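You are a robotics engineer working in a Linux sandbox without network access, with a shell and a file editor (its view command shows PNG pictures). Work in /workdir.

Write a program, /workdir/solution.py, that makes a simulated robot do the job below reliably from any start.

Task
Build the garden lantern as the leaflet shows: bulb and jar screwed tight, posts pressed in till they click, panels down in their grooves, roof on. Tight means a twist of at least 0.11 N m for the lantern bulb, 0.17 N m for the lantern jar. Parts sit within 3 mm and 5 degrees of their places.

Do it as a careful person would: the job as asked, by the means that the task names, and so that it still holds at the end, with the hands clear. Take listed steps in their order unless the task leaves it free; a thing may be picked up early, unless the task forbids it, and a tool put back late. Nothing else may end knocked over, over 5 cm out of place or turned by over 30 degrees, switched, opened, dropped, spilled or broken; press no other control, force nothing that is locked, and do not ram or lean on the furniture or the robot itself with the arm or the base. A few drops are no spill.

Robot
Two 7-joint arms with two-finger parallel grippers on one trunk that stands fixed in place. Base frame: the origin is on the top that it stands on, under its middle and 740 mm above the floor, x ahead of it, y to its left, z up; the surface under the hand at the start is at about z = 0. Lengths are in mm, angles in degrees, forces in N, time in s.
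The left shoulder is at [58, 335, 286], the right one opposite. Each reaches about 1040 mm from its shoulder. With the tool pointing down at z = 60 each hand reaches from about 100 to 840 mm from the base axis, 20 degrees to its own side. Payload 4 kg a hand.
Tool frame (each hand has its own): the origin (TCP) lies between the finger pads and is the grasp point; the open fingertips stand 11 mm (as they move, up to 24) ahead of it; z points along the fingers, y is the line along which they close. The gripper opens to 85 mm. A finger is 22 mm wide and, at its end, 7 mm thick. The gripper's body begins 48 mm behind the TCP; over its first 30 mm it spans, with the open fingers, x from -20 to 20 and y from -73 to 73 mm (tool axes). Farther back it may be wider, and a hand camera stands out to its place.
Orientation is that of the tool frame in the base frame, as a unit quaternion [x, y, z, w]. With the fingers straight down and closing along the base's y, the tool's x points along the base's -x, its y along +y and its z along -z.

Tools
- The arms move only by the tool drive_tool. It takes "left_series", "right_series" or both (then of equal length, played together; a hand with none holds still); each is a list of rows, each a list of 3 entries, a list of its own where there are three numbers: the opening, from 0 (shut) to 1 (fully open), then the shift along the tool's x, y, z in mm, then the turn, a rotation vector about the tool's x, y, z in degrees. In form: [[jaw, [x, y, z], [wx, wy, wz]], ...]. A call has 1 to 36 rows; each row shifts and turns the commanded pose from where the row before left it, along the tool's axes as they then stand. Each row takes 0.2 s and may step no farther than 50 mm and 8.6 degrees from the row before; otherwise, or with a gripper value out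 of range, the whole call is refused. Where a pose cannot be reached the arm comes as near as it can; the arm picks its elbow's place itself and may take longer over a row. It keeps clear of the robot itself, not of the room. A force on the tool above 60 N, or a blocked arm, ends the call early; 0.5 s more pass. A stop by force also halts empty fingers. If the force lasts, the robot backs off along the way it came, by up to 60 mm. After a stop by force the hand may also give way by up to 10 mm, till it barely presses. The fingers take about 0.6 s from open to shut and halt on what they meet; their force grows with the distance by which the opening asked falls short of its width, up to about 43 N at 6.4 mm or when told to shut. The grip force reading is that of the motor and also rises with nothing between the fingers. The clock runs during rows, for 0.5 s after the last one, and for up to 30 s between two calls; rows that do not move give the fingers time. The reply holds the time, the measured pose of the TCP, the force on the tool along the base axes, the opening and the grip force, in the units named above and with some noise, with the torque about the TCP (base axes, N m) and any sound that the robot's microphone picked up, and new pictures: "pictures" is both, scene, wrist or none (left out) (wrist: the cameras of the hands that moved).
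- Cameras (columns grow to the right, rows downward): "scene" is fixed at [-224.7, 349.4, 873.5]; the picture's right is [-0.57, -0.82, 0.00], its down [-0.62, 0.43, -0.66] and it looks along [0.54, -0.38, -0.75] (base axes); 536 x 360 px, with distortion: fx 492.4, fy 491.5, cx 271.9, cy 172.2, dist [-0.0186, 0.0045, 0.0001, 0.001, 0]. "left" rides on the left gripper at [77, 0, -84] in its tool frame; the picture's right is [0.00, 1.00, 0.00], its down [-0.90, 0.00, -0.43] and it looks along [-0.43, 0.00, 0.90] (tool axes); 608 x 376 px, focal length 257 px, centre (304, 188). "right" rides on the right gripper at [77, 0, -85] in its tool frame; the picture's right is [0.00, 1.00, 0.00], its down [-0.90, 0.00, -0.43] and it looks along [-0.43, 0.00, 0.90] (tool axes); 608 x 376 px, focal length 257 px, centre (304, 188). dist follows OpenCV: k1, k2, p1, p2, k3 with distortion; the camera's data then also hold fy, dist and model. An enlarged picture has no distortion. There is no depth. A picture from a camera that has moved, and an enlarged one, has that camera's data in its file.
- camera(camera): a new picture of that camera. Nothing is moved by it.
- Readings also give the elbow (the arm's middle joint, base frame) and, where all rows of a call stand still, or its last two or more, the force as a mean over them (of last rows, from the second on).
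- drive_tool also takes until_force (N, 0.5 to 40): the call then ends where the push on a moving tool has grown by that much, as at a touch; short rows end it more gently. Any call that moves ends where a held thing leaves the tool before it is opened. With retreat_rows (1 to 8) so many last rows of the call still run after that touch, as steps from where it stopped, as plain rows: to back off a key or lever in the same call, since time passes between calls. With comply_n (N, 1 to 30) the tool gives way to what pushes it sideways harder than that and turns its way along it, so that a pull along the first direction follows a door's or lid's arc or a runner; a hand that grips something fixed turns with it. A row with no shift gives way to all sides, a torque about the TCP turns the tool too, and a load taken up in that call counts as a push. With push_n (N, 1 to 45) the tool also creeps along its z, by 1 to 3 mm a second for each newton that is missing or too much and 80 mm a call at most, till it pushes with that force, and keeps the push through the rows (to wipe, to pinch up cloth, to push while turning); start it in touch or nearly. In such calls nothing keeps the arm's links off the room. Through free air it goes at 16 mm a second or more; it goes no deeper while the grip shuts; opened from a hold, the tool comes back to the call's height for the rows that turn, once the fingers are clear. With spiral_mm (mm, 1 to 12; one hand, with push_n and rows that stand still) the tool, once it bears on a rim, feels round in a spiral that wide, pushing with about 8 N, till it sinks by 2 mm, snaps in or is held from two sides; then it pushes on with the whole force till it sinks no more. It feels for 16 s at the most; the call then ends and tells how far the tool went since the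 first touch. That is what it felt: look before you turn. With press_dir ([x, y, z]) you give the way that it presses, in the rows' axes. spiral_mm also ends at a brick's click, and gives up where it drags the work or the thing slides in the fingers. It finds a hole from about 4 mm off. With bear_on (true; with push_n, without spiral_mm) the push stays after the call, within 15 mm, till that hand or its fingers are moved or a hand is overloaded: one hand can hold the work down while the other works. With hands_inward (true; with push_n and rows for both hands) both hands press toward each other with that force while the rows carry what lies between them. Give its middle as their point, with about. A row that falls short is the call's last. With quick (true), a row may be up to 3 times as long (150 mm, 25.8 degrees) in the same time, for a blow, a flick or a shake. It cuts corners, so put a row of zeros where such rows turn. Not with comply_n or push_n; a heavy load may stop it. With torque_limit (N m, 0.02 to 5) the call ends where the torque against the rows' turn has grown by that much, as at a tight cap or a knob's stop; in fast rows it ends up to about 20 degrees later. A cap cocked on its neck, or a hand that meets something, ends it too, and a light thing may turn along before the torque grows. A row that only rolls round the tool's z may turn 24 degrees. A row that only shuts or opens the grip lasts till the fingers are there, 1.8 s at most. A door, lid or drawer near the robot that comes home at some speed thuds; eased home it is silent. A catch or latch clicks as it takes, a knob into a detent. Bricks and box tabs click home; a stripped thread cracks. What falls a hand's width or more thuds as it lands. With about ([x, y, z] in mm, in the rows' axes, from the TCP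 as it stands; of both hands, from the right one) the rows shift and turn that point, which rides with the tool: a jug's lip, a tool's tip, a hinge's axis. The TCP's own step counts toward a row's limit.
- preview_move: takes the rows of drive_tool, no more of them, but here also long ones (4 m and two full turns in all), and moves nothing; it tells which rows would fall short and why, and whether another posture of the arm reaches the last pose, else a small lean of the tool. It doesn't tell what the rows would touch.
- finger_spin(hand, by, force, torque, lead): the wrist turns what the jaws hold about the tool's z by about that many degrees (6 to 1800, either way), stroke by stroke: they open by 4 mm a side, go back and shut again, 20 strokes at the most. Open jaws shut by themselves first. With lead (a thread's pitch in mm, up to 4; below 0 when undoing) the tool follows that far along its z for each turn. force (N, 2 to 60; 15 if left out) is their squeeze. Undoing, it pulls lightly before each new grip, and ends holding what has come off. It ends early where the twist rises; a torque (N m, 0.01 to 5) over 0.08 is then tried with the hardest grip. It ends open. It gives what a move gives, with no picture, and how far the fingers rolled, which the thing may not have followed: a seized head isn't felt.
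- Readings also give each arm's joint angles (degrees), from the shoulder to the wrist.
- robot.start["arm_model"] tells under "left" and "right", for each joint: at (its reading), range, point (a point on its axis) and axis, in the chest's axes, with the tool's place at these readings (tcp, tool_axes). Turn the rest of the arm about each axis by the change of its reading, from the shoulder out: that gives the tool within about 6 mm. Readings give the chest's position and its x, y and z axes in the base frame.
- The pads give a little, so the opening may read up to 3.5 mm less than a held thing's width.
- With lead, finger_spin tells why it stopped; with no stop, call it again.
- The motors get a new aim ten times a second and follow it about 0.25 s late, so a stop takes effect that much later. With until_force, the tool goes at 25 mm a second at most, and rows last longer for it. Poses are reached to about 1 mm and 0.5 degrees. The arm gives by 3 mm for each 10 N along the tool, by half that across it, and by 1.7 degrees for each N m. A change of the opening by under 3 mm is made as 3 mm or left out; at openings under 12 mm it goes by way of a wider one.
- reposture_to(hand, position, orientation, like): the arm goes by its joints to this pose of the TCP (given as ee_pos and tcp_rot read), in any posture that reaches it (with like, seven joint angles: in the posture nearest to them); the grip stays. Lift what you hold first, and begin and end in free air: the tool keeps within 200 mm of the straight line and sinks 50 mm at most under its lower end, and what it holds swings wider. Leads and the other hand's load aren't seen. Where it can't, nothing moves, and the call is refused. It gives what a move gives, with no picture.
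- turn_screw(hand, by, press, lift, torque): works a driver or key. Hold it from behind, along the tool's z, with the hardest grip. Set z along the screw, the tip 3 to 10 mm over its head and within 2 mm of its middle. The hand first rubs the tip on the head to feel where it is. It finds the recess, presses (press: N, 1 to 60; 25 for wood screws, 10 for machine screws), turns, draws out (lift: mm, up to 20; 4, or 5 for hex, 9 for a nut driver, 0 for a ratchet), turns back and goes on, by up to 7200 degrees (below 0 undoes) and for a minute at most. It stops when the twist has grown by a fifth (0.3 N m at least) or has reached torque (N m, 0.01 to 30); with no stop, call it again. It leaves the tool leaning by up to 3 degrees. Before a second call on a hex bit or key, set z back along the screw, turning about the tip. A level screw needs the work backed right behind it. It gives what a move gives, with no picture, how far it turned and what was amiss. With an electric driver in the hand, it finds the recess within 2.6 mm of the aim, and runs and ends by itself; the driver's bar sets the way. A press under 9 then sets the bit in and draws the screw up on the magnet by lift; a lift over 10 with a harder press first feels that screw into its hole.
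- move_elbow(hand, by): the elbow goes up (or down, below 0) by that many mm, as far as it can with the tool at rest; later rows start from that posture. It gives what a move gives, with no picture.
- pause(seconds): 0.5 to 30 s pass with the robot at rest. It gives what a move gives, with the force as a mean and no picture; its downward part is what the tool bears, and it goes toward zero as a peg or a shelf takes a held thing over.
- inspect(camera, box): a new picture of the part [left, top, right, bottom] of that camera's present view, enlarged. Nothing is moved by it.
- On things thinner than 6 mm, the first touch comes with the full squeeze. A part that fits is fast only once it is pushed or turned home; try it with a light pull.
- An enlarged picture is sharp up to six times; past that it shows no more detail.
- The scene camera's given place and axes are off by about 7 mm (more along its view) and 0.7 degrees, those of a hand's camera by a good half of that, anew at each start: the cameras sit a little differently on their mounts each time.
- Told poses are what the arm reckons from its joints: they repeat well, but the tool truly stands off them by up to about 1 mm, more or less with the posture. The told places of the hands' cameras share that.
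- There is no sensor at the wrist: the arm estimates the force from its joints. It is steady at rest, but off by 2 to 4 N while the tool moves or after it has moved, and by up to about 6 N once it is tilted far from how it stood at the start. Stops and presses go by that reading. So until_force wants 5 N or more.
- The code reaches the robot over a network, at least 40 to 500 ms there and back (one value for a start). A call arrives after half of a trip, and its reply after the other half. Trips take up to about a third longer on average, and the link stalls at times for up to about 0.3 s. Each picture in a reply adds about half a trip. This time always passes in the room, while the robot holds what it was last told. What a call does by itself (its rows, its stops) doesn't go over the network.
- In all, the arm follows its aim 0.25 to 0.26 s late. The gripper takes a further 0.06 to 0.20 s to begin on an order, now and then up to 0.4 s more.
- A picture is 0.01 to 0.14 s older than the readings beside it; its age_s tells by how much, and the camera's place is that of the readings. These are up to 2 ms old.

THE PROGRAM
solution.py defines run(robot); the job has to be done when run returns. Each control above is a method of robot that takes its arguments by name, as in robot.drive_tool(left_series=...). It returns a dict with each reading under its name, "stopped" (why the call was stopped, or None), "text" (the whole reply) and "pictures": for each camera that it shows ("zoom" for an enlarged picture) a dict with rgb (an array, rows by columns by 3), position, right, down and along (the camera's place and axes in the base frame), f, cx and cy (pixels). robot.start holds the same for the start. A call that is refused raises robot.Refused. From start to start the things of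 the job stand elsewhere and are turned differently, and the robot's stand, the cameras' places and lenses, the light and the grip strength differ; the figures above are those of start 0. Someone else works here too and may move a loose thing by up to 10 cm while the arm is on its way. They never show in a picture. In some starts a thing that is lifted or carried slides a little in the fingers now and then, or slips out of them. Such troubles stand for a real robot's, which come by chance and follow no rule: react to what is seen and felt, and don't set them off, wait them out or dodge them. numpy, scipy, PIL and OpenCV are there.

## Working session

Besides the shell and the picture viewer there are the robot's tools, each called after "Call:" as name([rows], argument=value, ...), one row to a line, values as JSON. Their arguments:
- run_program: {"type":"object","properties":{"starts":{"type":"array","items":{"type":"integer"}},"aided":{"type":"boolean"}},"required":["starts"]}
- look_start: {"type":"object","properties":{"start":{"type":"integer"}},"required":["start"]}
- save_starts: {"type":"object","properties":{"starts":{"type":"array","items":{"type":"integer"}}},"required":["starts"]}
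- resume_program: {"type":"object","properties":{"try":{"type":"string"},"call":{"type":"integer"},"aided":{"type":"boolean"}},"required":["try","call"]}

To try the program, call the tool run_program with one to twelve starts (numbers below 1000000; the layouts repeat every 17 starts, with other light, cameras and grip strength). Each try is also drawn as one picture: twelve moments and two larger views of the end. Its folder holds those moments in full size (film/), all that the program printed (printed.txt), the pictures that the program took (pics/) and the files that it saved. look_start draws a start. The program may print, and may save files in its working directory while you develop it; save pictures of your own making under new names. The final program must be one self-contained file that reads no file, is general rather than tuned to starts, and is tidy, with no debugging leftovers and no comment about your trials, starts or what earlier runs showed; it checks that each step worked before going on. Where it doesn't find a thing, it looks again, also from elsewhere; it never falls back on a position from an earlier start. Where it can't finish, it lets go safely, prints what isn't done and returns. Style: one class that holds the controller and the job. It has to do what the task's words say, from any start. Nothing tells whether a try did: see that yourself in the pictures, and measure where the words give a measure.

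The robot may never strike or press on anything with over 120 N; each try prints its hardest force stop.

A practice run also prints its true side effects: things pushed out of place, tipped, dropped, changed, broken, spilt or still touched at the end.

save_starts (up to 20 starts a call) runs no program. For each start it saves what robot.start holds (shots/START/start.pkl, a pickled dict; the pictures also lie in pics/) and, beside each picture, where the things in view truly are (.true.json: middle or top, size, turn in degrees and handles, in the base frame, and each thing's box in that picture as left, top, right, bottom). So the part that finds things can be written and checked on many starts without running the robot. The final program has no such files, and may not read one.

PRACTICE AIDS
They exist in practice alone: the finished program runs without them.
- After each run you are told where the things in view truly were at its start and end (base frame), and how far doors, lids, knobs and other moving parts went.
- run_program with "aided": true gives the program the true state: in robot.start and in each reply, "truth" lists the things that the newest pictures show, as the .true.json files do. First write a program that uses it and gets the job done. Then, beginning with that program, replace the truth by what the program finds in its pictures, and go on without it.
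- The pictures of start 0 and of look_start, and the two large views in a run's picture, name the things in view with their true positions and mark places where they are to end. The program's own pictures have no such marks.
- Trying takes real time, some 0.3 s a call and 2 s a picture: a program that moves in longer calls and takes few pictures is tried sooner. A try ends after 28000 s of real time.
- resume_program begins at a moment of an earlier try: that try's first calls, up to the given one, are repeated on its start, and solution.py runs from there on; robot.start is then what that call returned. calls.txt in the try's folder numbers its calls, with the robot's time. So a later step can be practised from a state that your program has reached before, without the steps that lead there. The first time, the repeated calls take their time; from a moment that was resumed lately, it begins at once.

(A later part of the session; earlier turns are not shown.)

```bash
cd /workdir && cat src/h_job.py src/z_run.py dbg.py e11.py e10.py
```

```text
    # ---------------------------------------------------------------- building a part in

    def hover(self, hand, seat):
        """Brings a held part over its seat and measures both; returns the tool pose that puts it there."""
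        thing, options = self.held[hand], []
        fitting = FITTINGS[thing.kind]

        def tool_at(yaw, height=0.0):
            return shift(z=height) @ self.plinth.pose @ seat @ turn(Z, yaw) @ inverse(thing.in_hand)

        self.watch(OTHER[hand])
        self.locate_plinth(OTHER[hand])
        for yaw, swivel in grid(range(0, 360, fitting.step), (0, 45, -45, 80, -80)):
            shown = tool_at(yaw + swivel, fitting.hover)
            edge_on = (unit(self.pose(OTHER[hand])[:2, 2]) @ unit(shown[:2, 0])) ** 2
            if edge_on < 0.6:
                last = yaw - 90 * bool(fitting.twist)
                poses = [shift(z=30) @ shown, shown, tool_at(yaw, fitting.hover), tool_at(yaw), tool_at(last), tool_at(last, 60)]
                options.append((300 * edge_on + abs(swivel), poses, yaw))
        _, poses, yaw = self.travel_to_best(hand, options, make_room=False)
        self.has_hovered = True
        self.line(hand, poses[1], step=5, until_force=10)
        self.measure_held(hand)
        self.locate_plinth(*HANDS)
        self.line(hand, tool_at(yaw, fitting.hover), step=8, angle=5)
        return tool_at(yaw)

    def insert(self, hand, seat):
        """Lowers a held part into its seat till it comes to rest, and lets go of it."""
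        thing = self.held[hand]
        fitting, tool = FITTINGS[thing.kind], self.hover(hand, seat)

        def lower():
            self.line(hand, shift(z=fitting.rest - 6 + tool[2, 3] - self.aim[hand][2, 3]) @ self.aim[hand],
                      step=2, until_force=7)
            print('lowered', (self.pose(hand)[:3, 3] - tool[:3, 3]).round(1), self.now['clock'])  #DBG
            return self.pose(hand)[2, 3] - tool[2, 3] < min(35, (fitting.rest + fitting.entry) / 2)

        if not self.line(hand, shift(z=fitting.entry + 6) @ tool, step=5, until_force=8):
            self.settle(hand, shift(z=fitting.entry + 4) @ tool)
            tru(self, OTHER[hand], thing.kind, self.plinth.pose @ seat)  #DBG
            is_down = lower()
            if not is_down:
                self.push_down(hand, 10, spiral_mm=4)
                is_down = lower()
            if is_down:
                if fitting.twist:
                    axis = shift(*self.place_of(thing)[:3, 3])
                    arc = [axis @ turn(Z, -angle) @ inverse(axis) @ self.aim[hand] for angle in range(5, 91, 5)]
                    self.line(hand, *arc, push_n=5, torque_limit=fitting.twist)
                    print('engaged', (self.pose(hand)[:3, 3] - tool[:3, 3]).round(1), self.force(hand))  #DBG
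                self.let_go(hand)
                return
        self.line(hand, shift(z=fitting.hover) @ tool, step=8)
        raise RuntimeError(f"the {thing.kind} does not go in")

    def let_go(self, hand):
        thing, self.held[hand] = self.held[hand], None
        self.forget(thing)
        self.grip(hand, thing.width + 9.5)
        if np.abs(self.force(hand)).max() > 4: print('! let go force', self.force(hand))  #DBG
        self.rise(hand, GRIPS[thing.kind].depth + 30, step=10)

    def check_seat(self, hand, kind, seat):
        """Looks at a part that has been let go in its seat; one that stands askew is taken out again."""
        before, after = lantern(self.done), lantern(self.done + 1)
        self.shapes["plinth"] = after
        views = self.locate_plinth(*HANDS)
        if FITTINGS[kind].twist:
            return  # its thread draws it straight
        self.shapes["plinth"] = before
        thing = Record(kind=kind, pose=self.plinth.pose @ seat @ shift(z=FITTINGS[kind].rest))
        fit = self.refit(thing, views, [[play] * 5 + [2 * play] for play in (0.5, 1.5, 4)])
        print('seat', kind, P(inverse(thing.pose) @ fit.pose), round(fit.score, 2))  #DBG
        if np.linalg.norm((fit.pose - thing.pose)[:2, 3]) > 6 or gap(fit.pose, thing.pose)[1] > 4:
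            thing.pose = fit.pose
            self.things.append(thing)
            self.pick(hand, thing)
            raise RuntimeError(f"the {kind} stood askew")
        self.shapes["plinth"] = after

    def reach_down(self, hand, point, height):
        """Brings an upright hand to a height over a point; returns its pose at that point."""
        poses = [frame(point, -Z, self.aim[hand][:3, 0]) @ turn(Z, roll) for roll in range(0, 360, 90)]
        return self.travel_to_best(hand, [(0, [shift(z=height) @ pose, pose]) for pose in poses])[1][1]

    def screw(self, hand, kind, seat):
        """Runs a part down its thread, then tightens it under a push that keeps the plinth from turning along."""
        grip, fitting = GRIPS[kind], FITTINGS[kind]
        height = SHAPES[kind].high[2] - grip.depth + self.fingertip(grip.width) + fitting.rest
        pose = self.reach_down(hand, apply(self.plinth.pose @ seat, Z * height), grip.depth + 20)
        self.grip(hand, grip.width + 14)
        self.line(hand, pose, step=4, until_force=10)
        for _ in range(4):
            self.call("finger_spin", hand=hand, by=900, force=20, torque=0.1, lead=3)
            self.aim[hand], self.opening[hand] = self.pose(hand), self.width(hand)
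            balks = 0
            for _ in range(6):
                if abs(self.grip(hand, 0) - grip.width) > 3:
                    self.grip(hand, grip.width + 14)
                    raise RuntimeError(f"the {kind} is not felt in its place")
                before = self.pose(hand)
                stop = self.line(hand, *[self.aim[hand]] * 5, self.aim[hand] @ turn(Z, 15), angle=0.5, rest=0,
                                 push_n=20, torque_limit=fitting.twist)
                turned = gap(before, self.pose(hand))[1]
                print('tighten', kind, round(turned, 1), self.now[hand + '_torque'], bool(stop))  #DBG
                self.grip(hand, grip.width + 14)
                balks = balks + 1 if stop and "torque" in stop and turned < 4 else 0
                if balks == 2:
                    self.rise(hand, grip.depth + 30, step=10)
                    return
        raise RuntimeError(f"the {kind} does not get tight")

    def feel(self, hand, point, start, push=6):
        """Presses with shut fingers on what is at a point, from start mm up; returns how high it then stands over it."""
        pose = self.reach_down(hand, point + Z * self.fingertip(0), start)
        self.grip(hand, 0)
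        if self.line(hand, shift(z=-8) @ pose, step=2, until_force=6):
            self.push_down(hand, push if self.pose(hand)[2, 3] < pose[2, 3] + 8 else 6)
        height = self.pose(hand)[2, 3] - pose[2, 3]
        print('pressed it', height.round(1), self.force(hand), 'clicks', self.clicks, self.now['clock'])  #DBG
        self.rise(hand, 70, step=15)
        return height

    def press(self, hand, kind, seat, start=40):
        """Presses a part home; returns how far it then stands above its seat."""
        top = apply(self.plinth.pose @ seat, Z * (SHAPES[kind].high[2] + self.level[hand]))
        return self.feel(hand, top, start, FITTINGS[kind].push)

    # ---------------------------------------------------------------- the job

    def holder(self):
        return next((hand for hand in HANDS if self.held[hand]), None)

    def look_again(self):
        """Finds all things anew."""
        self.scan()
        self.find_plinth(*range(self.done, self.done + 1 + (self.has_hovered and not self.holder())))
        loose = [kind for kind, _ in STEPS[self.done + bool(self.holder()):]]
        self.find_parts({kind: loose.count(kind) for kind in COUNTS})

    def fetch(self, kind, attempt):
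        """Gets a part into a hand, held from its top, and returns that hand. Attempts vary the part and the hand."""
        if not self.holder():
            parts = self.all_of(kind)
            if not parts:
                raise RuntimeError(f"no {kind} is seen")
            thing = parts[attempt % len(parts)]
            self.pick(self.hands_for(thing)[attempt % 3 == 2], thing)
        if self.held[self.holder()].in_hand[2, 2] > -0.7:
            self.hand_over(self.holder())
        return self.holder()

    def add_part(self, attempt):
        """Does the next step, from whatever state an earlier attempt has left."""
        kind, seat = STEPS[self.done]
        hand, is_seated = HANDS[attempt % 2], False
        if attempt and not (self.holder() and attempt % 2):
            self.look_again()
        if self.has_hovered and not self.holder():
            self.watch(OTHER[hand])
            self.locate_plinth(OTHER[hand])
            is_seated = -3 < self.press(hand, kind, seat, FITTINGS[kind].hover) < FITTINGS[kind].rest + 3
        if not is_seated:
            self.shapes["plinth"], self.has_hovered = lantern(self.done), False
            hand = self.fetch(kind, attempt)
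            self.insert(hand, seat)
        self.check_seat(hand, kind, seat)
        if FITTINGS[kind].twist:
            self.screw(hand, kind, seat)
        if abs(self.press(hand, kind, seat)) > 2.5:
            raise RuntimeError(f"the {kind} is not felt at its height")
        if kind == "post" and not self.clicks:
            raise RuntimeError("the post has not clicked")
        self.done, self.clicks, self.has_hovered = self.done + 1, 0, False
        print('DONE', kind, self.now['clock']); checkpoint(self)  #DBG

    def persist(self, action, attempts):
        """Tries an action till it works; after each failure the hands go up clear of things."""
        for attempt in range(attempts):
            try:
                action(attempt)
                return True
            except (RuntimeError, self.robot.Refused) as trouble:
                print(f"At {self.now['clock']:.0f} s: {trouble}.")
                print('At ', [f.name for f in __import__('traceback').extract_tb(trouble.__traceback__)][1:])  #DBG
                self.back_off()
        return False

    def back_off(self):
        for hand in HANDS:
            self.aim[hand] = self.pose(hand)
            with suppress(RuntimeError, self.robot.Refused):
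                self.rise(hand, max(0, 230 - self.aim[hand][2, 3]), step=5, until_force=25)

    def put_down(self, hand):
        """Sets a held part on a free spot of the table."""
        spots = grid(np.arange(250, 600, 30), SIDE[hand] * np.arange(-100, 560, 30), [10])
        options = [(-room, [frame(spot + Z * z, -Z, self.aim[hand][:3, 0]) for z in (280, 0)])
                   for spot, room in zip(spots, np.minimum(self.distance(spots, table=False), 120) * 10)]
        self.line(hand, self.travel_to_best(hand, options)[1][1], step=4, until_force=7)
        self.let_go(hand)

    def build(self):
        is_going = self.persist(lambda attempt: self.look_round(), 4)
        checkpoint(self)  #DBG
        while is_going and self.done < len(STEPS):
            is_going = self.persist(self.add_part, 12)
        if self.holder():
            self.persist(lambda attempt: self.put_down(self.holder()), 1)
        for hand in HANDS:
            self.persist(lambda attempt: self.park(hand), 2)
        undone = ", ".join(kind for kind, _ in STEPS[self.done:])
        print(f"Not done: {undone}." if undone else "The lantern is built.")


def run(robot):
    LanternBuilder(robot).build()

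import pickle,time
np.set_printoptions(suppress=True,precision=2,linewidth=170)
_pic=LanternBuilder.picture
def _picture(self,hand,box):
    v=_pic(self,hand,box); self.npic=getattr(self,'npic',0)+1
    d=dict(vars(v)); d['rgb']=v.rgb.round().astype(np.uint8)
    d.update(mount=dict(self.mount),offset=dict(self.offset),shapes=dict(plinth=self.shapes['plinth']),things=[(t.kind,self.place_of(t)) for t in self.things],clock=self.now['clock'])
    pickle.dump(d,open('v%03d.pkl'%self.npic,'wb')); v.n=self.npic
    return v
LanternBuilder.picture=_picture
def P(T): return '%s z%s x%s'%(T[:3,3].round(1),(T[:3,2]*57.3).round(1),round(float(np.degrees(np.arctan2(T[1,0],T[0,0]))),1))
def truth(b):
    out={}
    for c in('scene','left','right'):
        for t in b.robot.camera(camera=c)['truth']: out[(t['name'],tuple(t['centre']))]=t
    return list(out.values())
import builtins,os
_log=open('log.txt','a') if os.path.exists('printed.txt') else None
def print(*a,**k): builtins.print(*a,**k,file=_log,flush=True)
def brief(b,h,tag=''):
    skip=('clock','left_','right_','chest','left joints','right joints')
    extra=[l for l in b.now['text'].split('\n') if not l.startswith(skip)]
    print(tag,'t',b.now['clock'],'p',b.pose(h)[:3,3].round(1),'F',b.force(h),'T',b.now[h+'_torque'],'w',b.width(h),'j7',b.joints(h)[6],'|',' / '.join(extra).replace('the commanded pose','cp')[:230])
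def save(b,name):
    d={k:v for k,v in vars(b).items() if k not in('robot','survey','dbg')}; d['now']={k:v for k,v in b.now.items() if k!='pictures'}
    pickle.dump((d,b.start),open(name+'.ck','wb'))
def restore(robot,path):
    d,start=pickle.load(open('/workdir/runs/'+path+'.ck','rb'))
    b=LanternBuilder.__new__(LanternBuilder); vars(b).update(d); b.robot=robot; b.start=start; b.survey=[]; b.now.update(robot.start); b.npic=0
    return b
def tru(b,h,name,goal):
    if 'truth' not in b.start: return
    ts=b.robot.camera(camera=h).get('truth',[]); pl=[t for t in ts if 'plinth' in t['name']]
    ts=[t for t in ts if t['name'].endswith(name)]
    if ts:
        t=max(ts,key=lambda t:t['centre'][2]); print('   TRUE off',(t['centre']-goal[:3,3]).round(1),'tilt',t['tilt'],'plinth off',[(p['centre']-b.plinth.pose[:3,3])[:2].round(1) for p in pl])
def checkpoint(b):
    b.call('pause',seconds=.5); save(b,'step%d'%b.done)
def run(robot):
    b=restore(robot,'035_start25/step9');b.level={h:0 for h in HANDS}
    while b.done<11 and b.persist(b.add_part,5): pass
def run(robot):
    import glob
    for f in glob.glob('/workdir/runs/031*/dropped.ck'):
        if abs(pickle.load(open(f,'rb'))[0]['now']['clock']-robot.start['clock'])<1: b=restore(robot,f[14:-3])
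    STEPS[0]=STEPS[1]=('bulb',shift(z=0));b.has_hovered=False
    fp=b.find_parts;b.find_parts=lambda c:fp(dict(c,bulb=1,jar=1))
    globals()['checkpoint']=lambda b:0
    b.look_again()
    while b.done<10 and b.persist(b.add_part,5): pass
```

```bash
cd /workdir && cat src/d_vision.py src/e_find.py
```

```text
    # ---------------------------------------------------------------- pictures

    def picture(self, hand, box):
        """An enlarged picture of a box of a hand's camera, with all that is needed to measure in it."""
        shot = self.robot.inspect(camera=hand, box=[int(round(edge)) for edge in box])["pictures"]["zoom"]
        tool = frame(self.now[hand + "_ee_pos"], shot["along"], shot["right"])
        tool[:3, :3] = tool[:3, :3] @ CAMERA[:3, :3].T
        robot = []
        for each in HANDS:
            arm = self.arm_balls(*self.forward(each, self.joints(each)[None])[:2])[0, :4 if each == hand else None]
            balls = self.hand_balls(self.width(each))
            robot += [np.c_[arm, np.full(len(arm), 50)], np.c_[apply(self.pose(each), balls[:, :3]), balls[:, 3] + 2]]
        return Record(hand=hand, tool=tool, f=shot["f"], centre=np.array([shot["cx"], shot["cy"]]) - 0.5,
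                      rgb=cv2.GaussianBlur(shot["rgb"].astype(np.float32), (0, 0), 0.7), robot=np.vstack(robot))

    def picture_of(self, hand, thing, margin=12):
        """An enlarged picture that just holds a thing and a margin in mm round it."""
        local = apply(inverse(self.pose(hand) @ self.mount[hand]) @ self.place_of(thing), self.shapes[thing.kind].points)
        lens = self.start["pictures"][hand]
        scale = lens["f"] / np.maximum(local[:, 2:], 30)
        size = np.array(lens["rgb"].shape[1::-1])
        pixels = local[:, :2] * scale + [lens["cx"], lens["cy"]]
        low, high = np.clip([(pixels - margin * scale).min(0), (pixels + margin * scale).max(0)], 0, size)
        half = size / 2 * np.clip(((high - low) / size).max(), 1 / 6, 0.9)
        middle = np.clip((low + high) / 2, half, size - half)
        return self.picture(hand, [*middle - half, *middle + half])

    def eye(self, view):
        return shift(*self.offset[view.hand]) @ view.tool @ self.mount[view.hand]

    def project(self, view, points):
        local = apply(inverse(self.eye(view)), points)
        return local[..., :2] / np.maximum(local[..., 2:], 1) * view.f + view.centre

    @staticmethod
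    def sample(image, pixels, outside=np.nan):
        pixels = np.clip(pixels, -5, 5000).astype(np.float32)
        return cv2.remap(image, pixels[..., 0], pixels[..., 1], cv2.INTER_LINEAR, borderValue=[outside] * 4)

    @staticmethod
    def viewpoint(target, far, bearing, slant):
        """The tool pose whose camera looks at target, clear of the fingers, toward bearing and slant from plumb."""
        pose = turn(Z, bearing) @ turn(Y, 10 - slant) @ DOWN
        camera = pose @ CAMERA
        return shift(*target - camera[:3, :3] @ unit(np.array([0, -0.27, 1])) * far - camera[:3, 3]) @ pose

    # ---------------------------------------------------------------- fitting shapes to edges

    def outline(self, thing, pose, view):
        """Points on the edges that a thing would show: in its own frame, as pixels, their normals and tones."""
        form, origin = self.shapes[thing.kind], self.eye(view)[:3, 3]
        loops = [(polygon, tone, -1) for polygon, tone in form.marks]
        for number, piece in enumerate(form.solids):
            if piece.tone is not None:
                corners = self.project(view, apply(pose, piece.points)).astype(np.float32)
                loops.append((piece.points[cv2.convexHull(corners, returnPoints=False)[:, 0]], piece.tone, number))
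        found = []
        for polygon, tone, number in loops:
            corners = self.project(view, apply(pose, polygon))
            sides = np.roll(corners, -1, 0) - corners
            ends = np.r_[0, np.cumsum(np.linalg.norm(sides, axis=1) + 1e-6)]
            count = int(np.clip(2.5 * np.sqrt(ends[-1]), 8, 200))
            at = np.interp((np.arange(count) + 0.5) / count * ends[-1], ends, np.arange(len(ends)))
            side = at.astype(int)
            points = polygon[side] + (np.roll(polygon, -1, 0) - polygon)[side] * (at - side)[:, None]
            sense = np.sign(cv2.contourArea(corners.astype(np.float32), oriented=True))
            found.append(np.c_[points, unit(sides[side, ::-1]) * [sense, -sense], np.tile([*tone, number], (count, 1))])
        found = np.vstack(found)
        pixels = self.project(view, apply(pose, found[:, :3]))
        keep = ((pixels > 4) & (pixels < np.array(view.rgb.shape[1::-1]) - 5)).all(1)
        found, pixels = found[keep], pixels[keep]
        keep = ~self.hidden(thing, pose, view, apply(pose, found[:, :3]) - origin, found[:, 8])
        return found[keep, :3], pixels[keep], found[keep, 3:5], found[keep, 5:8]

    def hidden(self, thing, pose, view, rays, owners):
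        """Which rays to a thing's edges are blocked, or go on into something that looks the same."""
        origin = self.eye(view)[:3, 3]
        is_dark = self.shapes[thing.kind].solids[0].tone == DARK
        balls = view.robot[:, :3] - origin
        along = unit(rays) @ balls.T
        lengths = np.linalg.norm(rays, axis=1, keepdims=True)
        blocked = ((along > 45) & (along < lengths + 150 * is_dark)
                   & ((balls ** 2).sum(1) - along ** 2 < view.robot[:, 3] ** 2)).any(1)
        for other in [thing] + [each for each in self.things if each is not thing and each.kind != "unseen"]:
            back = inverse(pose if other is thing else self.place_of(other))
            start, ways = apply(back, origin), rays @ back[:3, :3].T
            for number, piece in enumerate(self.shapes[other.kind].solids):
                growth = -0.3 if other is thing or other.kind in ("board", "plinth") else 1.0
                rates = ways @ piece.planes[:, :3].T + 1e-9
                times = (growth - piece.planes[:, :3] @ start - piece.planes[:, 3]) / rates
                enter = np.where(rates < 0, times, 0).max(1)
                meets = np.maximum(enter, 0) < np.where(rates > 0, times, np.inf).min(1)
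                if other is thing:
                    blocked |= meets & (owners != number) & ((enter < 1) | (owners >= 0))
                else:
                    blocked |= meets & ((enter < 1) | (is_dark and piece.tone == DARK))
        return blocked

    def place_of(self, thing):
        for hand in HANDS:
            if self.held[hand] is thing:
                return self.pose(hand) @ thing.in_hand
        return thing.pose

    def edges(self, thing, pose, view, reach, pivot):
        """The picture's strongest edges within reach (mm) across a thing's outline, and how its pose moves that."""
        points, pixels, normals, tones = self.outline(thing, pose, view)
        if len(points) < 8:
            return None
        scale = np.linalg.norm(apply(pose, points) - self.eye(view)[:3, 3], axis=1) / view.f
        span = int(max(5, reach / np.median(scale)))
        across = np.arange(-span - 1, span + 2)
        path = pixels[:, None] + across[:, None] * normals[:, None]
        profile = np.mean([self.sample(view.rgb, path + along * normals[:, None, ::-1] * [1, -1])
                           for along in (-2, -1, 0, 1, 2)], 0)
        change = np.nan_to_num(profile[:, 2:] - profile[:, :-2])
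        rise = np.where(tones.any(1)[:, None], (change * tones[:, None]).sum(2), np.linalg.norm(change, axis=2) / 1.5)
        if thing.kind == "post":  # its lit face differs from shaded wood only in hue
            rise = np.maximum(rise, change @ (1.5, 0, -1.5))
        before, middle, after = rise[:, :-2], rise[:, 1:-1], rise[:, 2:]
        peaks = np.where((middle > before) & (middle >= after) & (middle > 0), middle, 0)
        places = across[2:-2] + np.clip((after - before) / np.maximum(4 * middle - 2 * before - 2 * after, 1e-6), -1, 1)
        best = np.argsort(-peaks, axis=1)[:, :6]
        peaks = np.take_along_axis(peaks, best, 1)
        moved = [self.project(view, apply(pose @ self.nudge(step, pivot), points)) for step in np.eye(6) * 0.01]
        return Record(view=view, points=points, pixels=pixels, normals=normals, scale=scale,
                      offsets=np.take_along_axis(places, best, 1) * scale[:, None],
                      strengths=0.7 * peaks ** 2 / (peaks ** 2 + 5 ** 2) + 0.3 * peaks / (peaks.max(1, keepdims=True) + 3),
                      slopes=(((np.array(moved) - pixels) * normals).sum(2) * scale / 0.01).T)

    @staticmethod
    def nudge(change, pivot=np.eye(4)):
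        return pivot @ shift(*change[:3]) @ turn(change[3:6], 1) @ inverse(pivot)

    def fit(self, thing, guess, views, spread, pivot=np.eye(4)):
        """Fits a thing's pose to the edges in views.

        spread tells how far off the guess may be, along and about the axes of pivot, a pose in the thing's frame.
        The answer holds the pose, the share of the outline that lies on edges (score) and those edges.
        """
        spread, pose = np.array(spread, float), guess
        size = np.abs(apply(inverse(pivot), self.shapes[thing.kind].points)).max(0)
        levers = np.hypot(np.roll(size, 1), np.roll(size, 2))
        reach = 2 * np.hypot(spread[:3].max(), (np.radians(spread[3:]) * levers).max()) + 2
        for stage, reach in enumerate((reach, reach / 3 + 1.5, 1.5)):
            seen = [edges for edges in (self.edges(thing, pose, view, reach, pivot) for view in views) if edges]
            if not seen:
                return Record(pose=guess, score=0.0, seen=[])
            offsets, strengths, slopes, scale = (np.concatenate([getattr(edges, name) for edges in seen])
                                                 for name in ("offsets", "strengths", "slopes", "scale"))
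            drift = inverse(guess @ pivot) @ pose @ pivot
            drift = np.r_[drift[:3, 3], rotvec(drift)]
            change = np.zeros(6)
            if stage < 2:
                change = self.search(offsets, strengths, slopes, reach, spread / 3 ** stage, drift, spread)
            for blur in np.geomspace(reach / 8, reach / 20, 8):
                misses = (offsets - (slopes @ change)[:, None]) / np.hypot(blur + 0.2, scale)[:, None]
                votes = strengths * np.exp(-misses ** 2 / 2)
                weights, targets = votes.max(1), offsets[np.arange(len(votes)), votes.argmax(1)]
                weighted = slopes.T * weights * 300 / len(weights)
                change = np.linalg.solve(weighted @ slopes + np.diag(spread ** -2), weighted @ targets - drift / spread ** 2)
            pose = pose @ self.nudge(change, pivot)
        parts = np.cumsum([len(edges.points) for edges in seen])[:-1]
        for edges, target, weight in zip(seen, np.split(targets, parts), np.split(weights, parts)):
            edges.targets, edges.weights = edges.pixels + edges.normals * (target / edges.scale)[:, None], weight
        return Record(pose=pose, score=float(weights.mean()), seen=seen)

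    def refit(self, thing, views, spreads, pivot=np.eye(4), slides=(0,)):
        """Fits a thing where it is thought to be; a wider spread or a slide along it has to fit clearly better."""
        fits = [self.fit(thing, self.place_of(thing) @ shift(z=-slide), views, spread, shift(z=slide) @ pivot)
                for slide in slides for spread in spreads]
        return max(fits, key=lambda fit: fit.score + 0.03 * (fit is fits[0]))

    def search(self, offsets, strengths, slopes, reach, width, drift, spread):
        """The small change of pose that puts most of an outline on edges, by a narrowing random search."""
        bins = np.linspace(-reach, reach, 81)
        tries = self.random.normal(size=(3000, 6)) * width
        tries[0] = 0
        for blur in reach / np.array([8, 12, 18, 25]):
            table = (strengths[..., None] * np.exp(-((offsets[..., None] - bins) / (blur + 0.2)) ** 2 / 2)).max(1)
            index = np.clip(tries @ slopes.T * (40 / reach) + 40.5, 0, 80).astype(int)
            score = table[np.arange(len(table)), index].mean(1) - 0.004 * (((tries + drift) / spread) ** 2).sum(1)
            best = tries[np.argsort(-score)[:40]]
            tries = np.vstack([best, best.repeat(25, 0) + self.random.normal(size=(1000, 6)) * width * 2 * blur / reach])
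        return best[0]

    def calibrate(self, hand, fits, level):
        """Finds how a hand's camera sits from fits of the plinth, which stands at a level; returns its pose."""
        print('cal scores', hand, [round(fit.score, 2) for fit in fits])  #DBG
        fits = [fit for fit in fits if fit.score > 0.65]
        seen = [edges for fit in fits for edges in fit.seen]
        if len(fits) < 3:
            raise RuntimeError("the plinth is not seen clearly")

        def misses(change):
            self.mount[hand], pose = CAMERA @ self.nudge(change), fits[0].pose @ self.nudge(change[6:])
            return np.concatenate([((self.project(edges.view, apply(pose, edges.points)) - edges.targets)
                                    * edges.normals).sum(1) * edges.scale * edges.weights for edges in seen]
                                  + [change[:3] / 8, change[3:6] * 2, (pose[2:3, 3] - level) * 30])

        change = least_squares(misses, np.zeros(12)).x
        change = least_squares(misses, change, loss="soft_l1", f_scale=0.2).x
        print('calib', hand, change[:6].round(2), np.abs(misses(change)).mean().round(3))  #DBG
        if np.abs(misses(change)).mean() > 0.6:
            self.mount[hand] = CAMERA
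            raise RuntimeError("the views of the plinth disagree")
        return fits[0].pose @ self.nudge(change[6:])

    # ---------------------------------------------------------------- finding things on the table

    def cover(self, view, kinds):
        """The pixels of a view that known things of these kinds take up; of a board, only its rim."""
        mask = np.zeros(view.rgb.shape[:2], np.uint8)
        for thing in self.things:
            for piece in self.shapes[thing.kind].solids if thing.kind in kinds else ():
                corners = np.clip(self.project(view, apply(self.place_of(thing), piece.points)), -2e4, 2e4)
                hull = cv2.convexHull(corners.astype(np.int32))
                cv2.polylines(mask, [hull], True, 1, 11 if thing.kind == "board" else 7)
                if thing.kind != "board":
                    cv2.fillConvexPoly(mask, hull, 1)
        depths = apply(inverse(self.eye(view)), view.robot[:, :3])[:, 2]
        for ball, depth in zip(view.robot[depths > 60], depths[depths > 60]):
            cv2.circle(mask, self.project(view, ball[:3]).astype(int).tolist(), int(ball[3] * view.f / depth), 1, -1)
        return mask > 0

    def cue(self, view, name, wood):
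        """How much each pixel looks like the named stuff, from 0 to 1, or NaN where something else is in the way."""
        def ramp(values, low, high):
            return np.clip((values - low) / (high - low), 0, 1)

        rgb = cv2.GaussianBlur(view.rgb, (0, 0), 0.6)
        tint = (rgb[..., 0] - rgb[..., 2]) / (rgb[..., 0] + rgb[..., 2] + 10) - wood
        light = rgb.mean(2) / np.median(rgb.mean(2)[np.abs(tint) <= max(0.02, np.percentile(np.abs(tint), 2))])
        neutral = ramp(tint, -0.035, -0.07)
        screens = ()
        if name == "foreign":
            cue = np.maximum(neutral, ramp(tint, 0.12, 0.16))
            screens = ("leaflet",)
        elif name == "board":
            cue = ramp(cv2.GaussianBlur(tint, (0, 0), 1.5), 0.018, 0.04)
            cue[ndimage.binary_dilation((neutral > 0.2) | (light < 0.7), iterations=3)] = np.nan
        elif name == "glass":
            grey = view.rgb.mean(2)
            detail = np.abs(grey - cv2.medianBlur(grey.astype(np.uint8), 9) - 0.5) / (grey + 30)
            cue = cv2.dilate(ramp(cv2.GaussianBlur(detail, (0, 0), 0.8), 0.008, 0.03), np.ones((3, 3)))
            screens = set(SHAPES) - {"wall", "unseen", "jar"}
        else:
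            cue = neutral * {"dark": ramp(light, 0.95, 0.8), "pale": ramp(light, 0.6, 0.85),
                             "white": ramp(light, 1.1, 1.35)}[name]
            screens = ("plinth", "leaflet", "mast", "foot", "roof") + {"dark": ("panel",), "pale": ("post",),
                                                               "white": ("panel", "post")}[name]
        cue[self.cover(view, screens)] = np.nan
        return cue.astype(np.float32)

    @staticmethod
    def template(kind, rest, yaw):
        """A resting thing's section in cells of 2 mm: weights for where its cue shows and for the band round it."""
        points = []
        for piece in SHAPES[kind].solids[:1] if kind == "bulb" else SHAPES[kind].solids:
            corners = apply(turn(Z, yaw) @ rest.pose, piece.points) - Z * rest.cut
            over, under = corners[corners[:, 2] > 0, None], corners[None, corners[:, 2] <= 0]
            points.append((over + (under - over) * over[..., 2:] / (over - under)[..., 2:]).reshape(-1, 3)[:, :2] / 2)
        half = int(np.abs(np.vstack(points)).max() + rest.band / 2 + 3)
        inside = np.zeros((2 * half + 1,) * 2, np.uint8)
        for section in filter(len, points):
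            cv2.fillConvexPoly(inside, cv2.convexHull(((section[:, ::-1] + half) * 16).astype(np.int32)), 1, shift=4)
        away = ndimage.distance_transform_edt(1 - inside) * 2
        band = (away > 2) & (away <= rest.band + 2)
        if rest.cue == "glass":
            inside = inside & ~ndimage.binary_erosion(inside, iterations=2)
        return (inside / inside.sum()).astype(np.float32), (band / band.sum()).astype(np.float32)

    def candidates(self, kind, rest, views, count):
        """Where on the table the views agree best on a thing's section: (score, pose), best first."""
        cells = grid(np.arange(0, 720, 2), np.arange(-620, 620, 2), [rest.cut]).reshape(360, 620, 3)
        layers = []
        for view in views:
            same = np.concatenate([each.rgb[::6, ::6] for each in self.survey + views if each.hand == view.hand])
            wood = np.median((same[..., 0] - same[..., 2]) / (same[..., 0] + same[..., 2] + 10))
            layers.append(self.sample(self.cue(view, rest.cue, wood), self.project(view, cells)))
        witnesses = np.isfinite(layers).sum(0)
        mean = np.nansum(layers, 0) / np.maximum(witnesses, 1)
        agreed = mean if rest.cue in ("glass", "board") else (np.fmin.reduce(layers) + mean ** 3) / 2
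        present = np.where(witnesses > 0, agreed, 0.3 if kind in ("board", "leaflet") else 0.1).astype(np.float32)
        best, yaws = np.full(present.shape, -1.0), np.zeros(present.shape)
        radius = np.abs(apply(rest.pose, SHAPES[kind].points)[:, :2]).max()
        for yaw in np.arange(0, rest.turns, np.clip(400 / radius, 3, 15)):
            if kind == "leaflet" and 30 < yaw < 330:
                continue  # it faces the robot
            inside, band = self.template(kind, rest, yaw)
            score = cv2.filter2D(present, -1, inside - band, borderType=cv2.BORDER_CONSTANT)
            yaws[score > best] = yaw
            best = np.maximum(best, score)
        peaks = np.argwhere((best == ndimage.maximum_filter(best, 17)) & (best > 0.12))
        peaks = sorted(map(tuple, peaks), key=lambda cell: -best[cell])[:count]
        return [(best[cell], shift(*cells[cell][:2]) @ turn(Z, yaws[cell]) @ rest.pose) for cell in peaks]

    def ridges(self, view, pose, end):
        """How much a view ripples along one end of a jar, as it does at the thread."""
        rings = np.array([circle(43, end * z) for z in np.arange(31, 43, 0.3)])
        lines = self.sample(view.rgb.mean(2), self.project(view, apply(pose, rings)), outside=0)
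        return np.median(np.abs(np.diff(lines, axis=0)).mean(0)) + 0.1

    def fit_any_way(self, thing, guess, views, spread):
        """Like fit; a lying thing is also tried turned round, and propped up at an end or a side."""
        def merit(fit):
            ratios = [self.ridges(view, fit.pose, -1) / self.ridges(view, fit.pose, 1) for view in views]
            return fit.score + 0.04 * (thing.kind == "jar") * np.clip(np.log(ratios), -1.5, 1.5).mean()

        guesses = [guess]
        if thing.kind != "panel" and abs(guess[2, 2]) < 0.7:
            guesses.append(guess @ turn(X, 180) @ shift(z=-20 * (thing.kind == "bulb")))
        if thing.kind in ("panel", "post") and abs(guess[2, 2]) < 0.7:
            level = unit(np.cross(guess[2, :3], Z))
            guesses += [shift(z=15) @ guess @ turn(axis, 25) for axis in (0 * Z, level, -level, Z, -Z)]
        return max((self.fit(thing, each, views, spread) for each in guesses), key=merit)

    def find(self, kind, views, count=1):
        """Looks for things of a kind that are not known yet, and adds up to count of them to the known things."""
        finds = []
        for rest in RESTS[kind]:
            for score, pose in self.candidates(kind, rest, views, 3 + count + len(self.all_of(kind))):
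                if kind == "plinth" and self.plinth:  # its sides look alike, so they keep their former roles
                    pose = min((pose @ turn(Z, yaw) for yaw in range(0, 360, 90)), key=lambda each: gap(each, self.plinth.pose)[1])
                thing = Record(kind=kind, pose=pose)
                fit = self.fit_any_way(thing, pose, views, rest.spread)
                thing.pose, thing.belief = fit.pose, score * fit.score * self.trust(kind, fit.pose)
                thing.dbg = (round(float(score), 2), round(fit.score, 2))  #DBG
                finds.append(thing)
        added = []
        self.dbg = finds  #DBG
        for thing in sorted(finds, key=lambda each: -each.belief):
            is_new = all(gap(thing.pose, other.pose)[0] > (150 if kind == "board" else 25) for other in self.all_of(kind))
            if is_new and thing.belief > 0.1 and len(added) < count:
                added.append(thing)
                self.things.append(thing)
        return added

    def trust(self, kind, pose):
        return 0.5 ** sum(miss.kind == kind and gap(miss.pose, pose)[0] < 20 for miss in self.misses)

    def all_of(self, kind):
        return [thing for thing in self.things if thing.kind == kind]

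    def forget(self, *things):
        self.things = [each for each in self.things if not any(each is thing for thing in things)]
```

```bash
cd /workdir && cat src/f_look.py; cat runs/036_start25/log.txt | cut -c1-260 | head -70; cat pv.py
```

```text
    # ---------------------------------------------------------------- looking round

    def travel_to_best(self, hand, options, make_room=True):
        """Travels to the first pose of the cheapest option (cost, poses, ...) that can be reached, and returns it."""
        rated = []
        reachable = [option for option in options if self.within_reach(hand, option[1])]
        for option in cheapest_first(reachable)[:60]:
            if len(rated) > 2 and option[0] > min(cost for cost, _ in rated):
                break
            costs = self.choose_postures(hand, option[1])[1]
            if len(costs):
                rated.append((option[0] + costs[0], option))
        for _, option in cheapest_first(rated)[:5]:
            if self.travel(hand, *option[1]):
                return option
        if options and make_room:
            self.park(OTHER[hand])
            return self.travel_to_best(hand, options, make_room=False)
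        raise RuntimeError(f"the {hand} hand finds no way to where it should go")

    def park(self, hand):
        """Takes a hand out of the other's way."""
        poses = [shift(380, SIDE[hand] * y, 400) @ turn(Z, yaw) @ DOWN for y, yaw in grid((420, 380), range(0, 360, 90))]
        self.travel_to_best(hand, [(0, [pose]) for pose in poses], make_room=False)

    def watch(self, hand):
        """Sets an empty hand where its camera has the lantern in view from the side."""
        target, balls = apply(self.plinth.pose, Z * 120), self.hand_balls(FULL_OPEN)
        options = [(abs(turned) + abs(slant - 55) + (far - 400) / 2,
                    [self.viewpoint(target, far, SIDE[hand] * -90 + turned, slant)])
                   for far, turned, slant in grid((400, 440), (0, -20, 20, -35, 35), (55, 45))]
        if not any(max(gap(self.pose(hand), poses[0])) < 10 for _, poses in options):
            self.travel_to_best(hand, [each for each in options if self.hand_clearance(each[1], balls)[0] > 30])
            self.grip(hand, FULL_OPEN)

    def view_from(self, hand, thing, bearings, slants, margin=15):
        """A picture of a thing from the handiest of these directions that shows it well."""
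        form, options = self.shapes[thing.kind], []
        target = apply(thing.pose, (form.low + form.high) / 2)
        balls = self.hand_balls(self.width(hand))
        for bearing, slant in grid(bearings, slants):
            for farther in (0, 60, 120):
                pose = self.viewpoint(target, 290 + farther, bearing, slant)
                if self.hand_clearance([pose], balls)[0] > 30:
                    view = Record(hand=hand, tool=pose, robot=np.zeros((0, 4)))
                    rays = apply(thing.pose, form.points) + 2 * Z - self.eye(view)[:3, 3]
                    screened = self.hidden(thing, shift(z=-1e4), view, rays, np.full(len(rays), -1)).mean()
                    options.append((300 * screened + farther / 3, [pose]))
                    break
        self.travel_to_best(hand, options)
        return self.picture_of(hand, thing, margin)

    def scan(self, places=((500, 90), (340, 60), (260, 130), (330, 340), (500, 350))):
        """Takes wide pictures of the whole table from above."""
        self.survey = []
        for side in HANDS:
            hand = OTHER[side] if self.held[side] else side
            self.park(OTHER[hand])
            for x, y in places:
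                if self.travel(hand, shift(x, SIDE[side] * y, 380) @ turn(Y, 8 + 10 * (x < 270)) @ DOWN):
                    self.survey.append(self.picture(hand, [110, 0, 498, 240]))

    def find_plinth(self, *counts):
        """Finds the plinth in the survey, with the parts of one of these numbers of steps on it."""
        self.forget(self.plinth)
        finds = []
        for count in counts:
            self.shapes["plinth"] = lantern(count)
            finds += [(thing, count) for thing in self.find("plinth", self.survey)]
            self.forget(*self.all_of("plinth"))
        print('find plinth', [(P(t.pose), t.dbg, c) for t, c in finds])  #DBG
        self.plinth, count = max(finds, key=lambda each: each[0].belief, default=(self.plinth, counts[0]))
        self.shapes["plinth"] = lantern(count)
        self.things += [self.plinth] if self.plinth else []
        if not finds:
            raise RuntimeError("the plinth is not seen")

    def calibrate_on_plinth(self, hand):
        """Calibrates a hand's camera; returns where that hand takes the plinth to be."""
        self.park(OTHER[hand])
        views = [self.view_from(hand, self.plinth, SIDE[hand] * bearing + np.array([0, -20, 20]), slants, margin=25)
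                 for bearing, slants in ((0, (35, 28)), (90, (0, 5)), (180, (10, 15)), (260, (48, 40)))]
        spreads = [[play, play, play, 0.8, 0.8, 2] for play in (4, 9, 16)]
        seen = self.calibrate(hand, [self.refit(self.plinth, [view], spreads) for view in views], 0)
        level = self.level[hand] = self.feel(hand, apply(seen, [46, 25, 0]) * [1, 1, 0] + Z * DECK, 60)
        if abs(level) > 4:
            raise RuntimeError("the plinth is not felt where it is seen")
        return self.calibrate(hand, [self.fit(self.plinth, seen, [view], [1, 1, 1, 0.3, 0.3, 0.5]) for view in views], level)

    def look_round(self):
        """Surveys the table, calibrates both cameras and finds all things."""
        unseen, wall = Record(kind="unseen", pose=np.eye(4)), Record(kind="wall", pose=shift(570, -80))
        self.things = [unseen, wall, Record(kind="mast", pose=np.eye(4))]
        for hand in HANDS:
            column = self.forward(hand, self.joints(hand)[None])[1][0, 0]
            self.things.append(Record(kind="foot", pose=shift(*column[:2])))
            self.rise(hand, 380 - self.aim[hand][2, 3])
        self.scan()
        for leaflet in self.find("leaflet", self.survey):
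            wall.pose = shift(*leaflet.pose[:2, 3])
        self.find_plinth(0)
        self.forget(unseen)
        seen = {hand: self.calibrate_on_plinth(hand) for hand in HANDS[::-1]}
        print('plinth', P(seen['right']), P(seen['left']))  #DBG
        if max(gap(*seen.values())) > 4:
            raise RuntimeError("the hands see the plinth in different places")
        middle = sum(seen.values()) / 2
        self.plinth.pose = frame(middle[:3, 3] * [1, 1, 0], Z, middle[:3, 0])
        for hand in HANDS:
            change = apply(self.plinth.pose, Z * DECK) - apply(seen[hand], Z * DECK)
            self.offset[hand], self.aim[hand] = self.offset[hand] + change, shift(*change) @ self.aim[hand]
            self.level[hand] += change[2]
        self.find_parts()

    def find_parts(self, counts=COUNTS):
        """Finds the leaflet, the boards and so many loose parts of each kind in the survey."""
        self.forget(*[thing for thing in self.things if thing.kind in ("leaflet", "board", *SLOTS, *COUNTS)])
        self.find("leaflet", self.survey)
        self.find("roof", self.survey, counts["roof"])
        for board in self.find("board", self.survey, 2):
            options = [Record(kind=kind, pose=board.pose @ turn(Z, yaw)) for kind in SLOTS for yaw in (0, 180)]
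            holder = max(options, key=lambda each: self.fit(each, each.pose, self.survey, [1, 1, 1, 0.1, 0.1, 0.3]).score)
            kind, slots = SLOTS[holder.kind]
            parts = [Record(kind=kind, pose=holder.pose @ slot) for slot in slots]
            self.things += [holder] + parts
            for part in parts:
                fit = self.fit(part, part.pose, self.survey, [2, 2, 0.5, 0.5, 0.5, 1])
                part.pose, part.belief = fit.pose, fit.score * self.trust(kind, fit.pose)
                part.dbg = (1, round(fit.score, 2))  #DBG
            parts.sort(key=lambda part: -part.belief)
            self.forget(*parts[counts[kind]:], *[part for part in parts if part.belief < 0.85 * LEAST_SCORE[kind]])
        for kind, count in counts.items():
            if len(self.all_of(kind)) < count:
                self.find(kind, self.survey, count - len(self.all_of(kind)))
        for thing in self.things[4:]: print('  ', thing.kind, P(thing.pose), getattr(thing, 'dbg', ''))  #DBG

    def locate_plinth(self, *hands):
        """Measures the plinth anew with these hands' cameras; returns the views."""
        views = [self.picture_of(hand, self.plinth) for hand in hands]
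        fit = self.refit(self.plinth, views, [[play, play, 0.3, 0.1, 0.1, play] for play in (3, 10)])
        print('locate plinth', P(fit.pose), round(fit.score, 2), 'v', views[0].n)  #DBG
        if fit.score < LEAST_SCORE["plinth"]:
            raise RuntimeError("the plinth is not where it was")
        self.plinth.pose = frame(fit.pose[:3, 3] * [1, 1, 0], Z, fit.pose[:3, 0])
        return views
locate plinth [283.3   4.6  -0.4] z[-0.  -0.  57.3] x28.1 0.88 v 1
measure panel [241.9  89.7  45.1] z[50.5 27.1  1.3] x116.8 0.35 moved [19.1  7.6] v 2
At 1362 s: the panel is not where it was.
At  ['add_part', 'fetch', 'pick', 'measure']
find plinth [('[283.   5.  -1.] z[-0.1 -0.  57.3] x28.1', (0.56, 0.79), 9)]
   plinth [283.   5.  -1.] z[-0.1 -0.  57.3] x28.1 (0.56, 0.79)
   leaflet [616.2  62.    4.6] z[ 0.1 -0.3 57.3] x0.5 (0.82, 0.9)
   roof [ 364.7 -202.7   44. ] z[-0.1  0.6 57.3] x71.1 (0.51, 0.73)
   board [341.1 252.6  -0.9] z[-0.1 -0.  57.3] x3.1 (0.78, 0.78)
   board [ 313.7 -224.1   -0.6] z[ 0.   0.  57.3] x-0.1 (0.61, 0.87)
   racks [341.1 252.6  -0.9] z[-0.1 -0.  57.3] x3.1 
   stands [ 313.7 -224.1   -0.6] z[ 0.   0.  57.3] x-0.1 
   panel [444.1 146.7  10.5] z[57.3  2.2 -0.3] x92.1 (0.84, 0.91)
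locate plinth [283.7   5.1  -1.1] z[-0.1 -0.1 57.3] x28.1 0.88 v 14
measure panel [444.4 146.   10.7] z[57.3  2.1 -0.1] x92.1 0.92 moved [0.8 0.9] v 15
measure panel [443.8 146.5  10.1] z[57.3  2.1 -0.1] x92.1 0.99 moved [1.  1.7] v 17
pick left cost 93 short -0.2 width 31.3 [  6.6  56.5 -48.4  99.3  56.7  66.3 -83. ] 1480.8
At 1486 s: the panel was not gripped.
At  ['add_part', 'fetch', 'pick']
find plinth [('[282.9   5.   -0.9] z[-0.1 -0.1 57.3] x28.1', (0.57, 0.74), 9)]
   plinth [282.9   5.   -0.9] z[-0.1 -0.1 57.3] x28.1 (0.57, 0.74)
   leaflet [616.2  62.1   4.2] z[ 0.  -0.2 57.3] x0.5 (0.82, 0.9)
   roof [ 364.9 -202.6   44.1] z[ 0.   0.7 57.3] x71.1 (0.51, 0.73)
   board [341.2 252.7  -1.1] z[-0.   0.1 57.3] x3.3 (0.74, 0.77)
   board [ 313.8 -224.1   -0.7] z[ 0.  -0.  57.3] x-0.0 (0.6, 0.85)
   racks [341.2 252.7  -1.1] z[-0.   0.1 57.3] x3.3 
   stands [ 313.8 -224.1   -0.7] z[ 0.  -0.  57.3] x-0.0 
   panel [445.  174.4  10.7] z[57.3  2.2 -0.3] x92.2 (0.91, 0.89)
locate plinth [283.1   3.9  -0.8] z[-0.1 -0.1 57.3] x28.2 0.74 v 28
measure panel [445.  174.6  11.4] z[57.3  2.2 -0.6] x92.2 0.9 moved [0.7 1.1] v 29
measure panel [444.4 174.3  10.6] z[57.3  2.2  0.1] x92.2 0.98 moved [1.  1.4] v 31
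  !drive_tool t 1601.1 p [446.8 182.   36. ] F [ 0.9 -0.2  1.5] T [-0.01, 0.17, -0.05] w 0.0 j7 105.4 | stopped in row 1 (right hand): the held thing left the tool; cp is now the measured one
pick right cost 30 short -3.5 width 0.0 [ 35.7  68.9 -48.   56.3  47.2  71.8 105.4] 1601.1
At 1605 s: the panel was not gripped.
At  ['add_part', 'fetch', 'pick']
find plinth [('[282.8   4.8  -0.8] z[-0.1 -0.1 57.3] x28.1', (0.56, 0.72), 9)]
   plinth [282.8   4.8  -0.8] z[-0.1 -0.1 57.3] x28.1 (0.56, 0.72)
   leaflet [615.9  61.8   4.9] z[ 0.2 -0.1 57.3] x0.5 (0.8, 0.9)
   roof [ 364.8 -202.7   44.3] z[ 0.1  0.6 57.3] x71.1 (0.51, 0.73)
   board [341.  252.6  -1.3] z[-0.   0.1 57.3] x3.2 (0.8, 0.77)
   board [ 313.7 -224.1   -0.6] z[ 0.  -0.  57.3] x-0.0 (0.61, 0.83)
   racks [341.  252.6  -1.3] z[-0.   0.1 57.3] x3.2 
   stands [ 313.7 -224.1   -0.6] z[ 0.  -0.  57.3] x-0.0 
   panel [447.9 134.1   8.5] z[57.2  3.1 -0.2] x93.1 (0.85, 0.9)
locate plinth [283.5   5.1  -0.9] z[-0.1 -0.1 57.3] x28.1 0.87 v 42
measure panel [447.2 134.5   9.9] z[57.2  3.1  0.1] x93.2 0.87 moved [1.6 1.3] v 43
measure panel [447.8 134.    7.9] z[57.2  3.1  0.1] x93.1 0.99 moved [2.2 2.2] v 45
pick left cost 67 short -1.9 width 1.2 [ 13.4  48.8 -32.9 100.6  43.6  52.6 -73.6] 1724.4
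At 1729 s: the panel was not gripped.
At  ['add_part', 'fetch', 'pick']
find plinth [('[282.9   4.8  -0.9] z[-0.  -0.  57.3] x28.1', (0.57, 0.74), 9)]
   plinth [282.9   4.8  -0.9] z[-0.  -0.  57.3] x28.1 (0.57, 0.74)
   leaflet [616.1  61.8   4.6] z[ 0.1 -0.1 57.3] x0.5 (0.8, 0.9)
   roof [ 364.9 -202.7   44.2] z[ 0.   0.6 57.3] x71.1 (0.51, 0.74)
   board [341.1 252.9  -1.1] z[-0.   0.1 57.3] x3.3 (0.77, 0.78)
   board [ 313.8 -224.1   -0.6] z[ 0.  -0.  57.3] x-0.0 (0.61, 0.85)
   racks [341.1 252.9  -1.1] z[-0.   0.1 57.3] x3.3 
   stands [ 313.8 -224.1   -0.6] z[ 0.  -0.  57.3] x-0.0 
   panel [447.3 157.4  10.7] z[57.2  3.7 -0.2] x93.7 (0.91, 0.89)
locate plinth [283.5   5.   -1. ] z[-0.  -0.1 57.3] x28.1 0.9 v 56
measure panel [446.9 157.5  11.7] z[57.2  3.7 -0.7] x93.7 0.88 moved [1.1 1.7] v 57
measure panel [447.  157.7  10. ] z[57.2  3.6 -0.1] x93.6 0.98 moved [1.7 1.7] v 59
pick left cost 31 short -2.5 width 32.8 [-20.7  76.4 -84.1 110.   79.2  76.7  88.6] 1846.5
At 1852 s: the panel was not gripped.
At  ['add_part', 'fetch', 'pick']
"""pv.py run cols n n n ... : montage of the program's saved views -> v/a.png"""
import sys,pickle,cv2,numpy as np
run,cols=sys.argv[1],int(sys.argv[2]);ims=[]
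for a in sys.argv[3:]:
    r=run
    if '/' in a: r,a=a.split('/')
    rot=a.endswith('r');a=a.rstrip('r')
    d=pickle.load(open(f'runs/{r}/v{int(a):03d}.pkl','rb'));im=d['rgb'][...,::-1]
    im=(im[::-1,::-1] if rot else im).copy();cv2.putText(im,f"{r} {a} {d['hand']} t={d['clock']}",(4,14),0,.45,(0,255,255));ims.append(im)
while len(ims)%cols:ims.append(ims[0]*0)
cv2.imwrite('v/a.png',np.vstack([np.hstack(ims[i:i+cols]) for i in range(0,len(ims),cols)]))
```

```bash
cd /workdir && python pv.py 036_start25 2 17 31 45 59; grep -n "" runs/036_start25/calls.txt | sed -n '660,690p' | cut -c1-200
```

```text
660:660 1411.7 s inspect
661:661 1413.9 s drive_tool
662:662 1414.1 s inspect
663:663 1427.6 s reposture_to
664:664 1430.3 s reposture_to
665:665 1431.6 s drive_tool
666:666 1432.7 s drive_tool
667:667 1432.8 s inspect
668:668 1436.7 s reposture_to
669:669 1439.8 s reposture_to
670:670 1442.9 s reposture_to
671:671 1446.0 s reposture_to
672:672 1447.2 s drive_tool
673:673 1447.4 s inspect
674:674 1450.5 s reposture_to
675:675 1452.8 s reposture_to
676:676 1454.0 s drive_tool
677:677 1454.2 s inspect
678:678 1457.9 s reposture_to
679:679 1460.4 s reposture_to
680:680 1463.0 s reposture_to
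681:681 1465.4 s reposture_to
682:682 1466.7 s drive_tool
683:683 1467.0 s inspect
684:684 1468.9 s drive_tool
685:685 1470.4 s drive_tool
686:686 1471.7 s drive_tool
687:687 1478.5 s drive_tool
688:688 1480.8 s drive_tool
689:689 1483.7 s drive_tool
690:690 1486.1 s drive_tool
```

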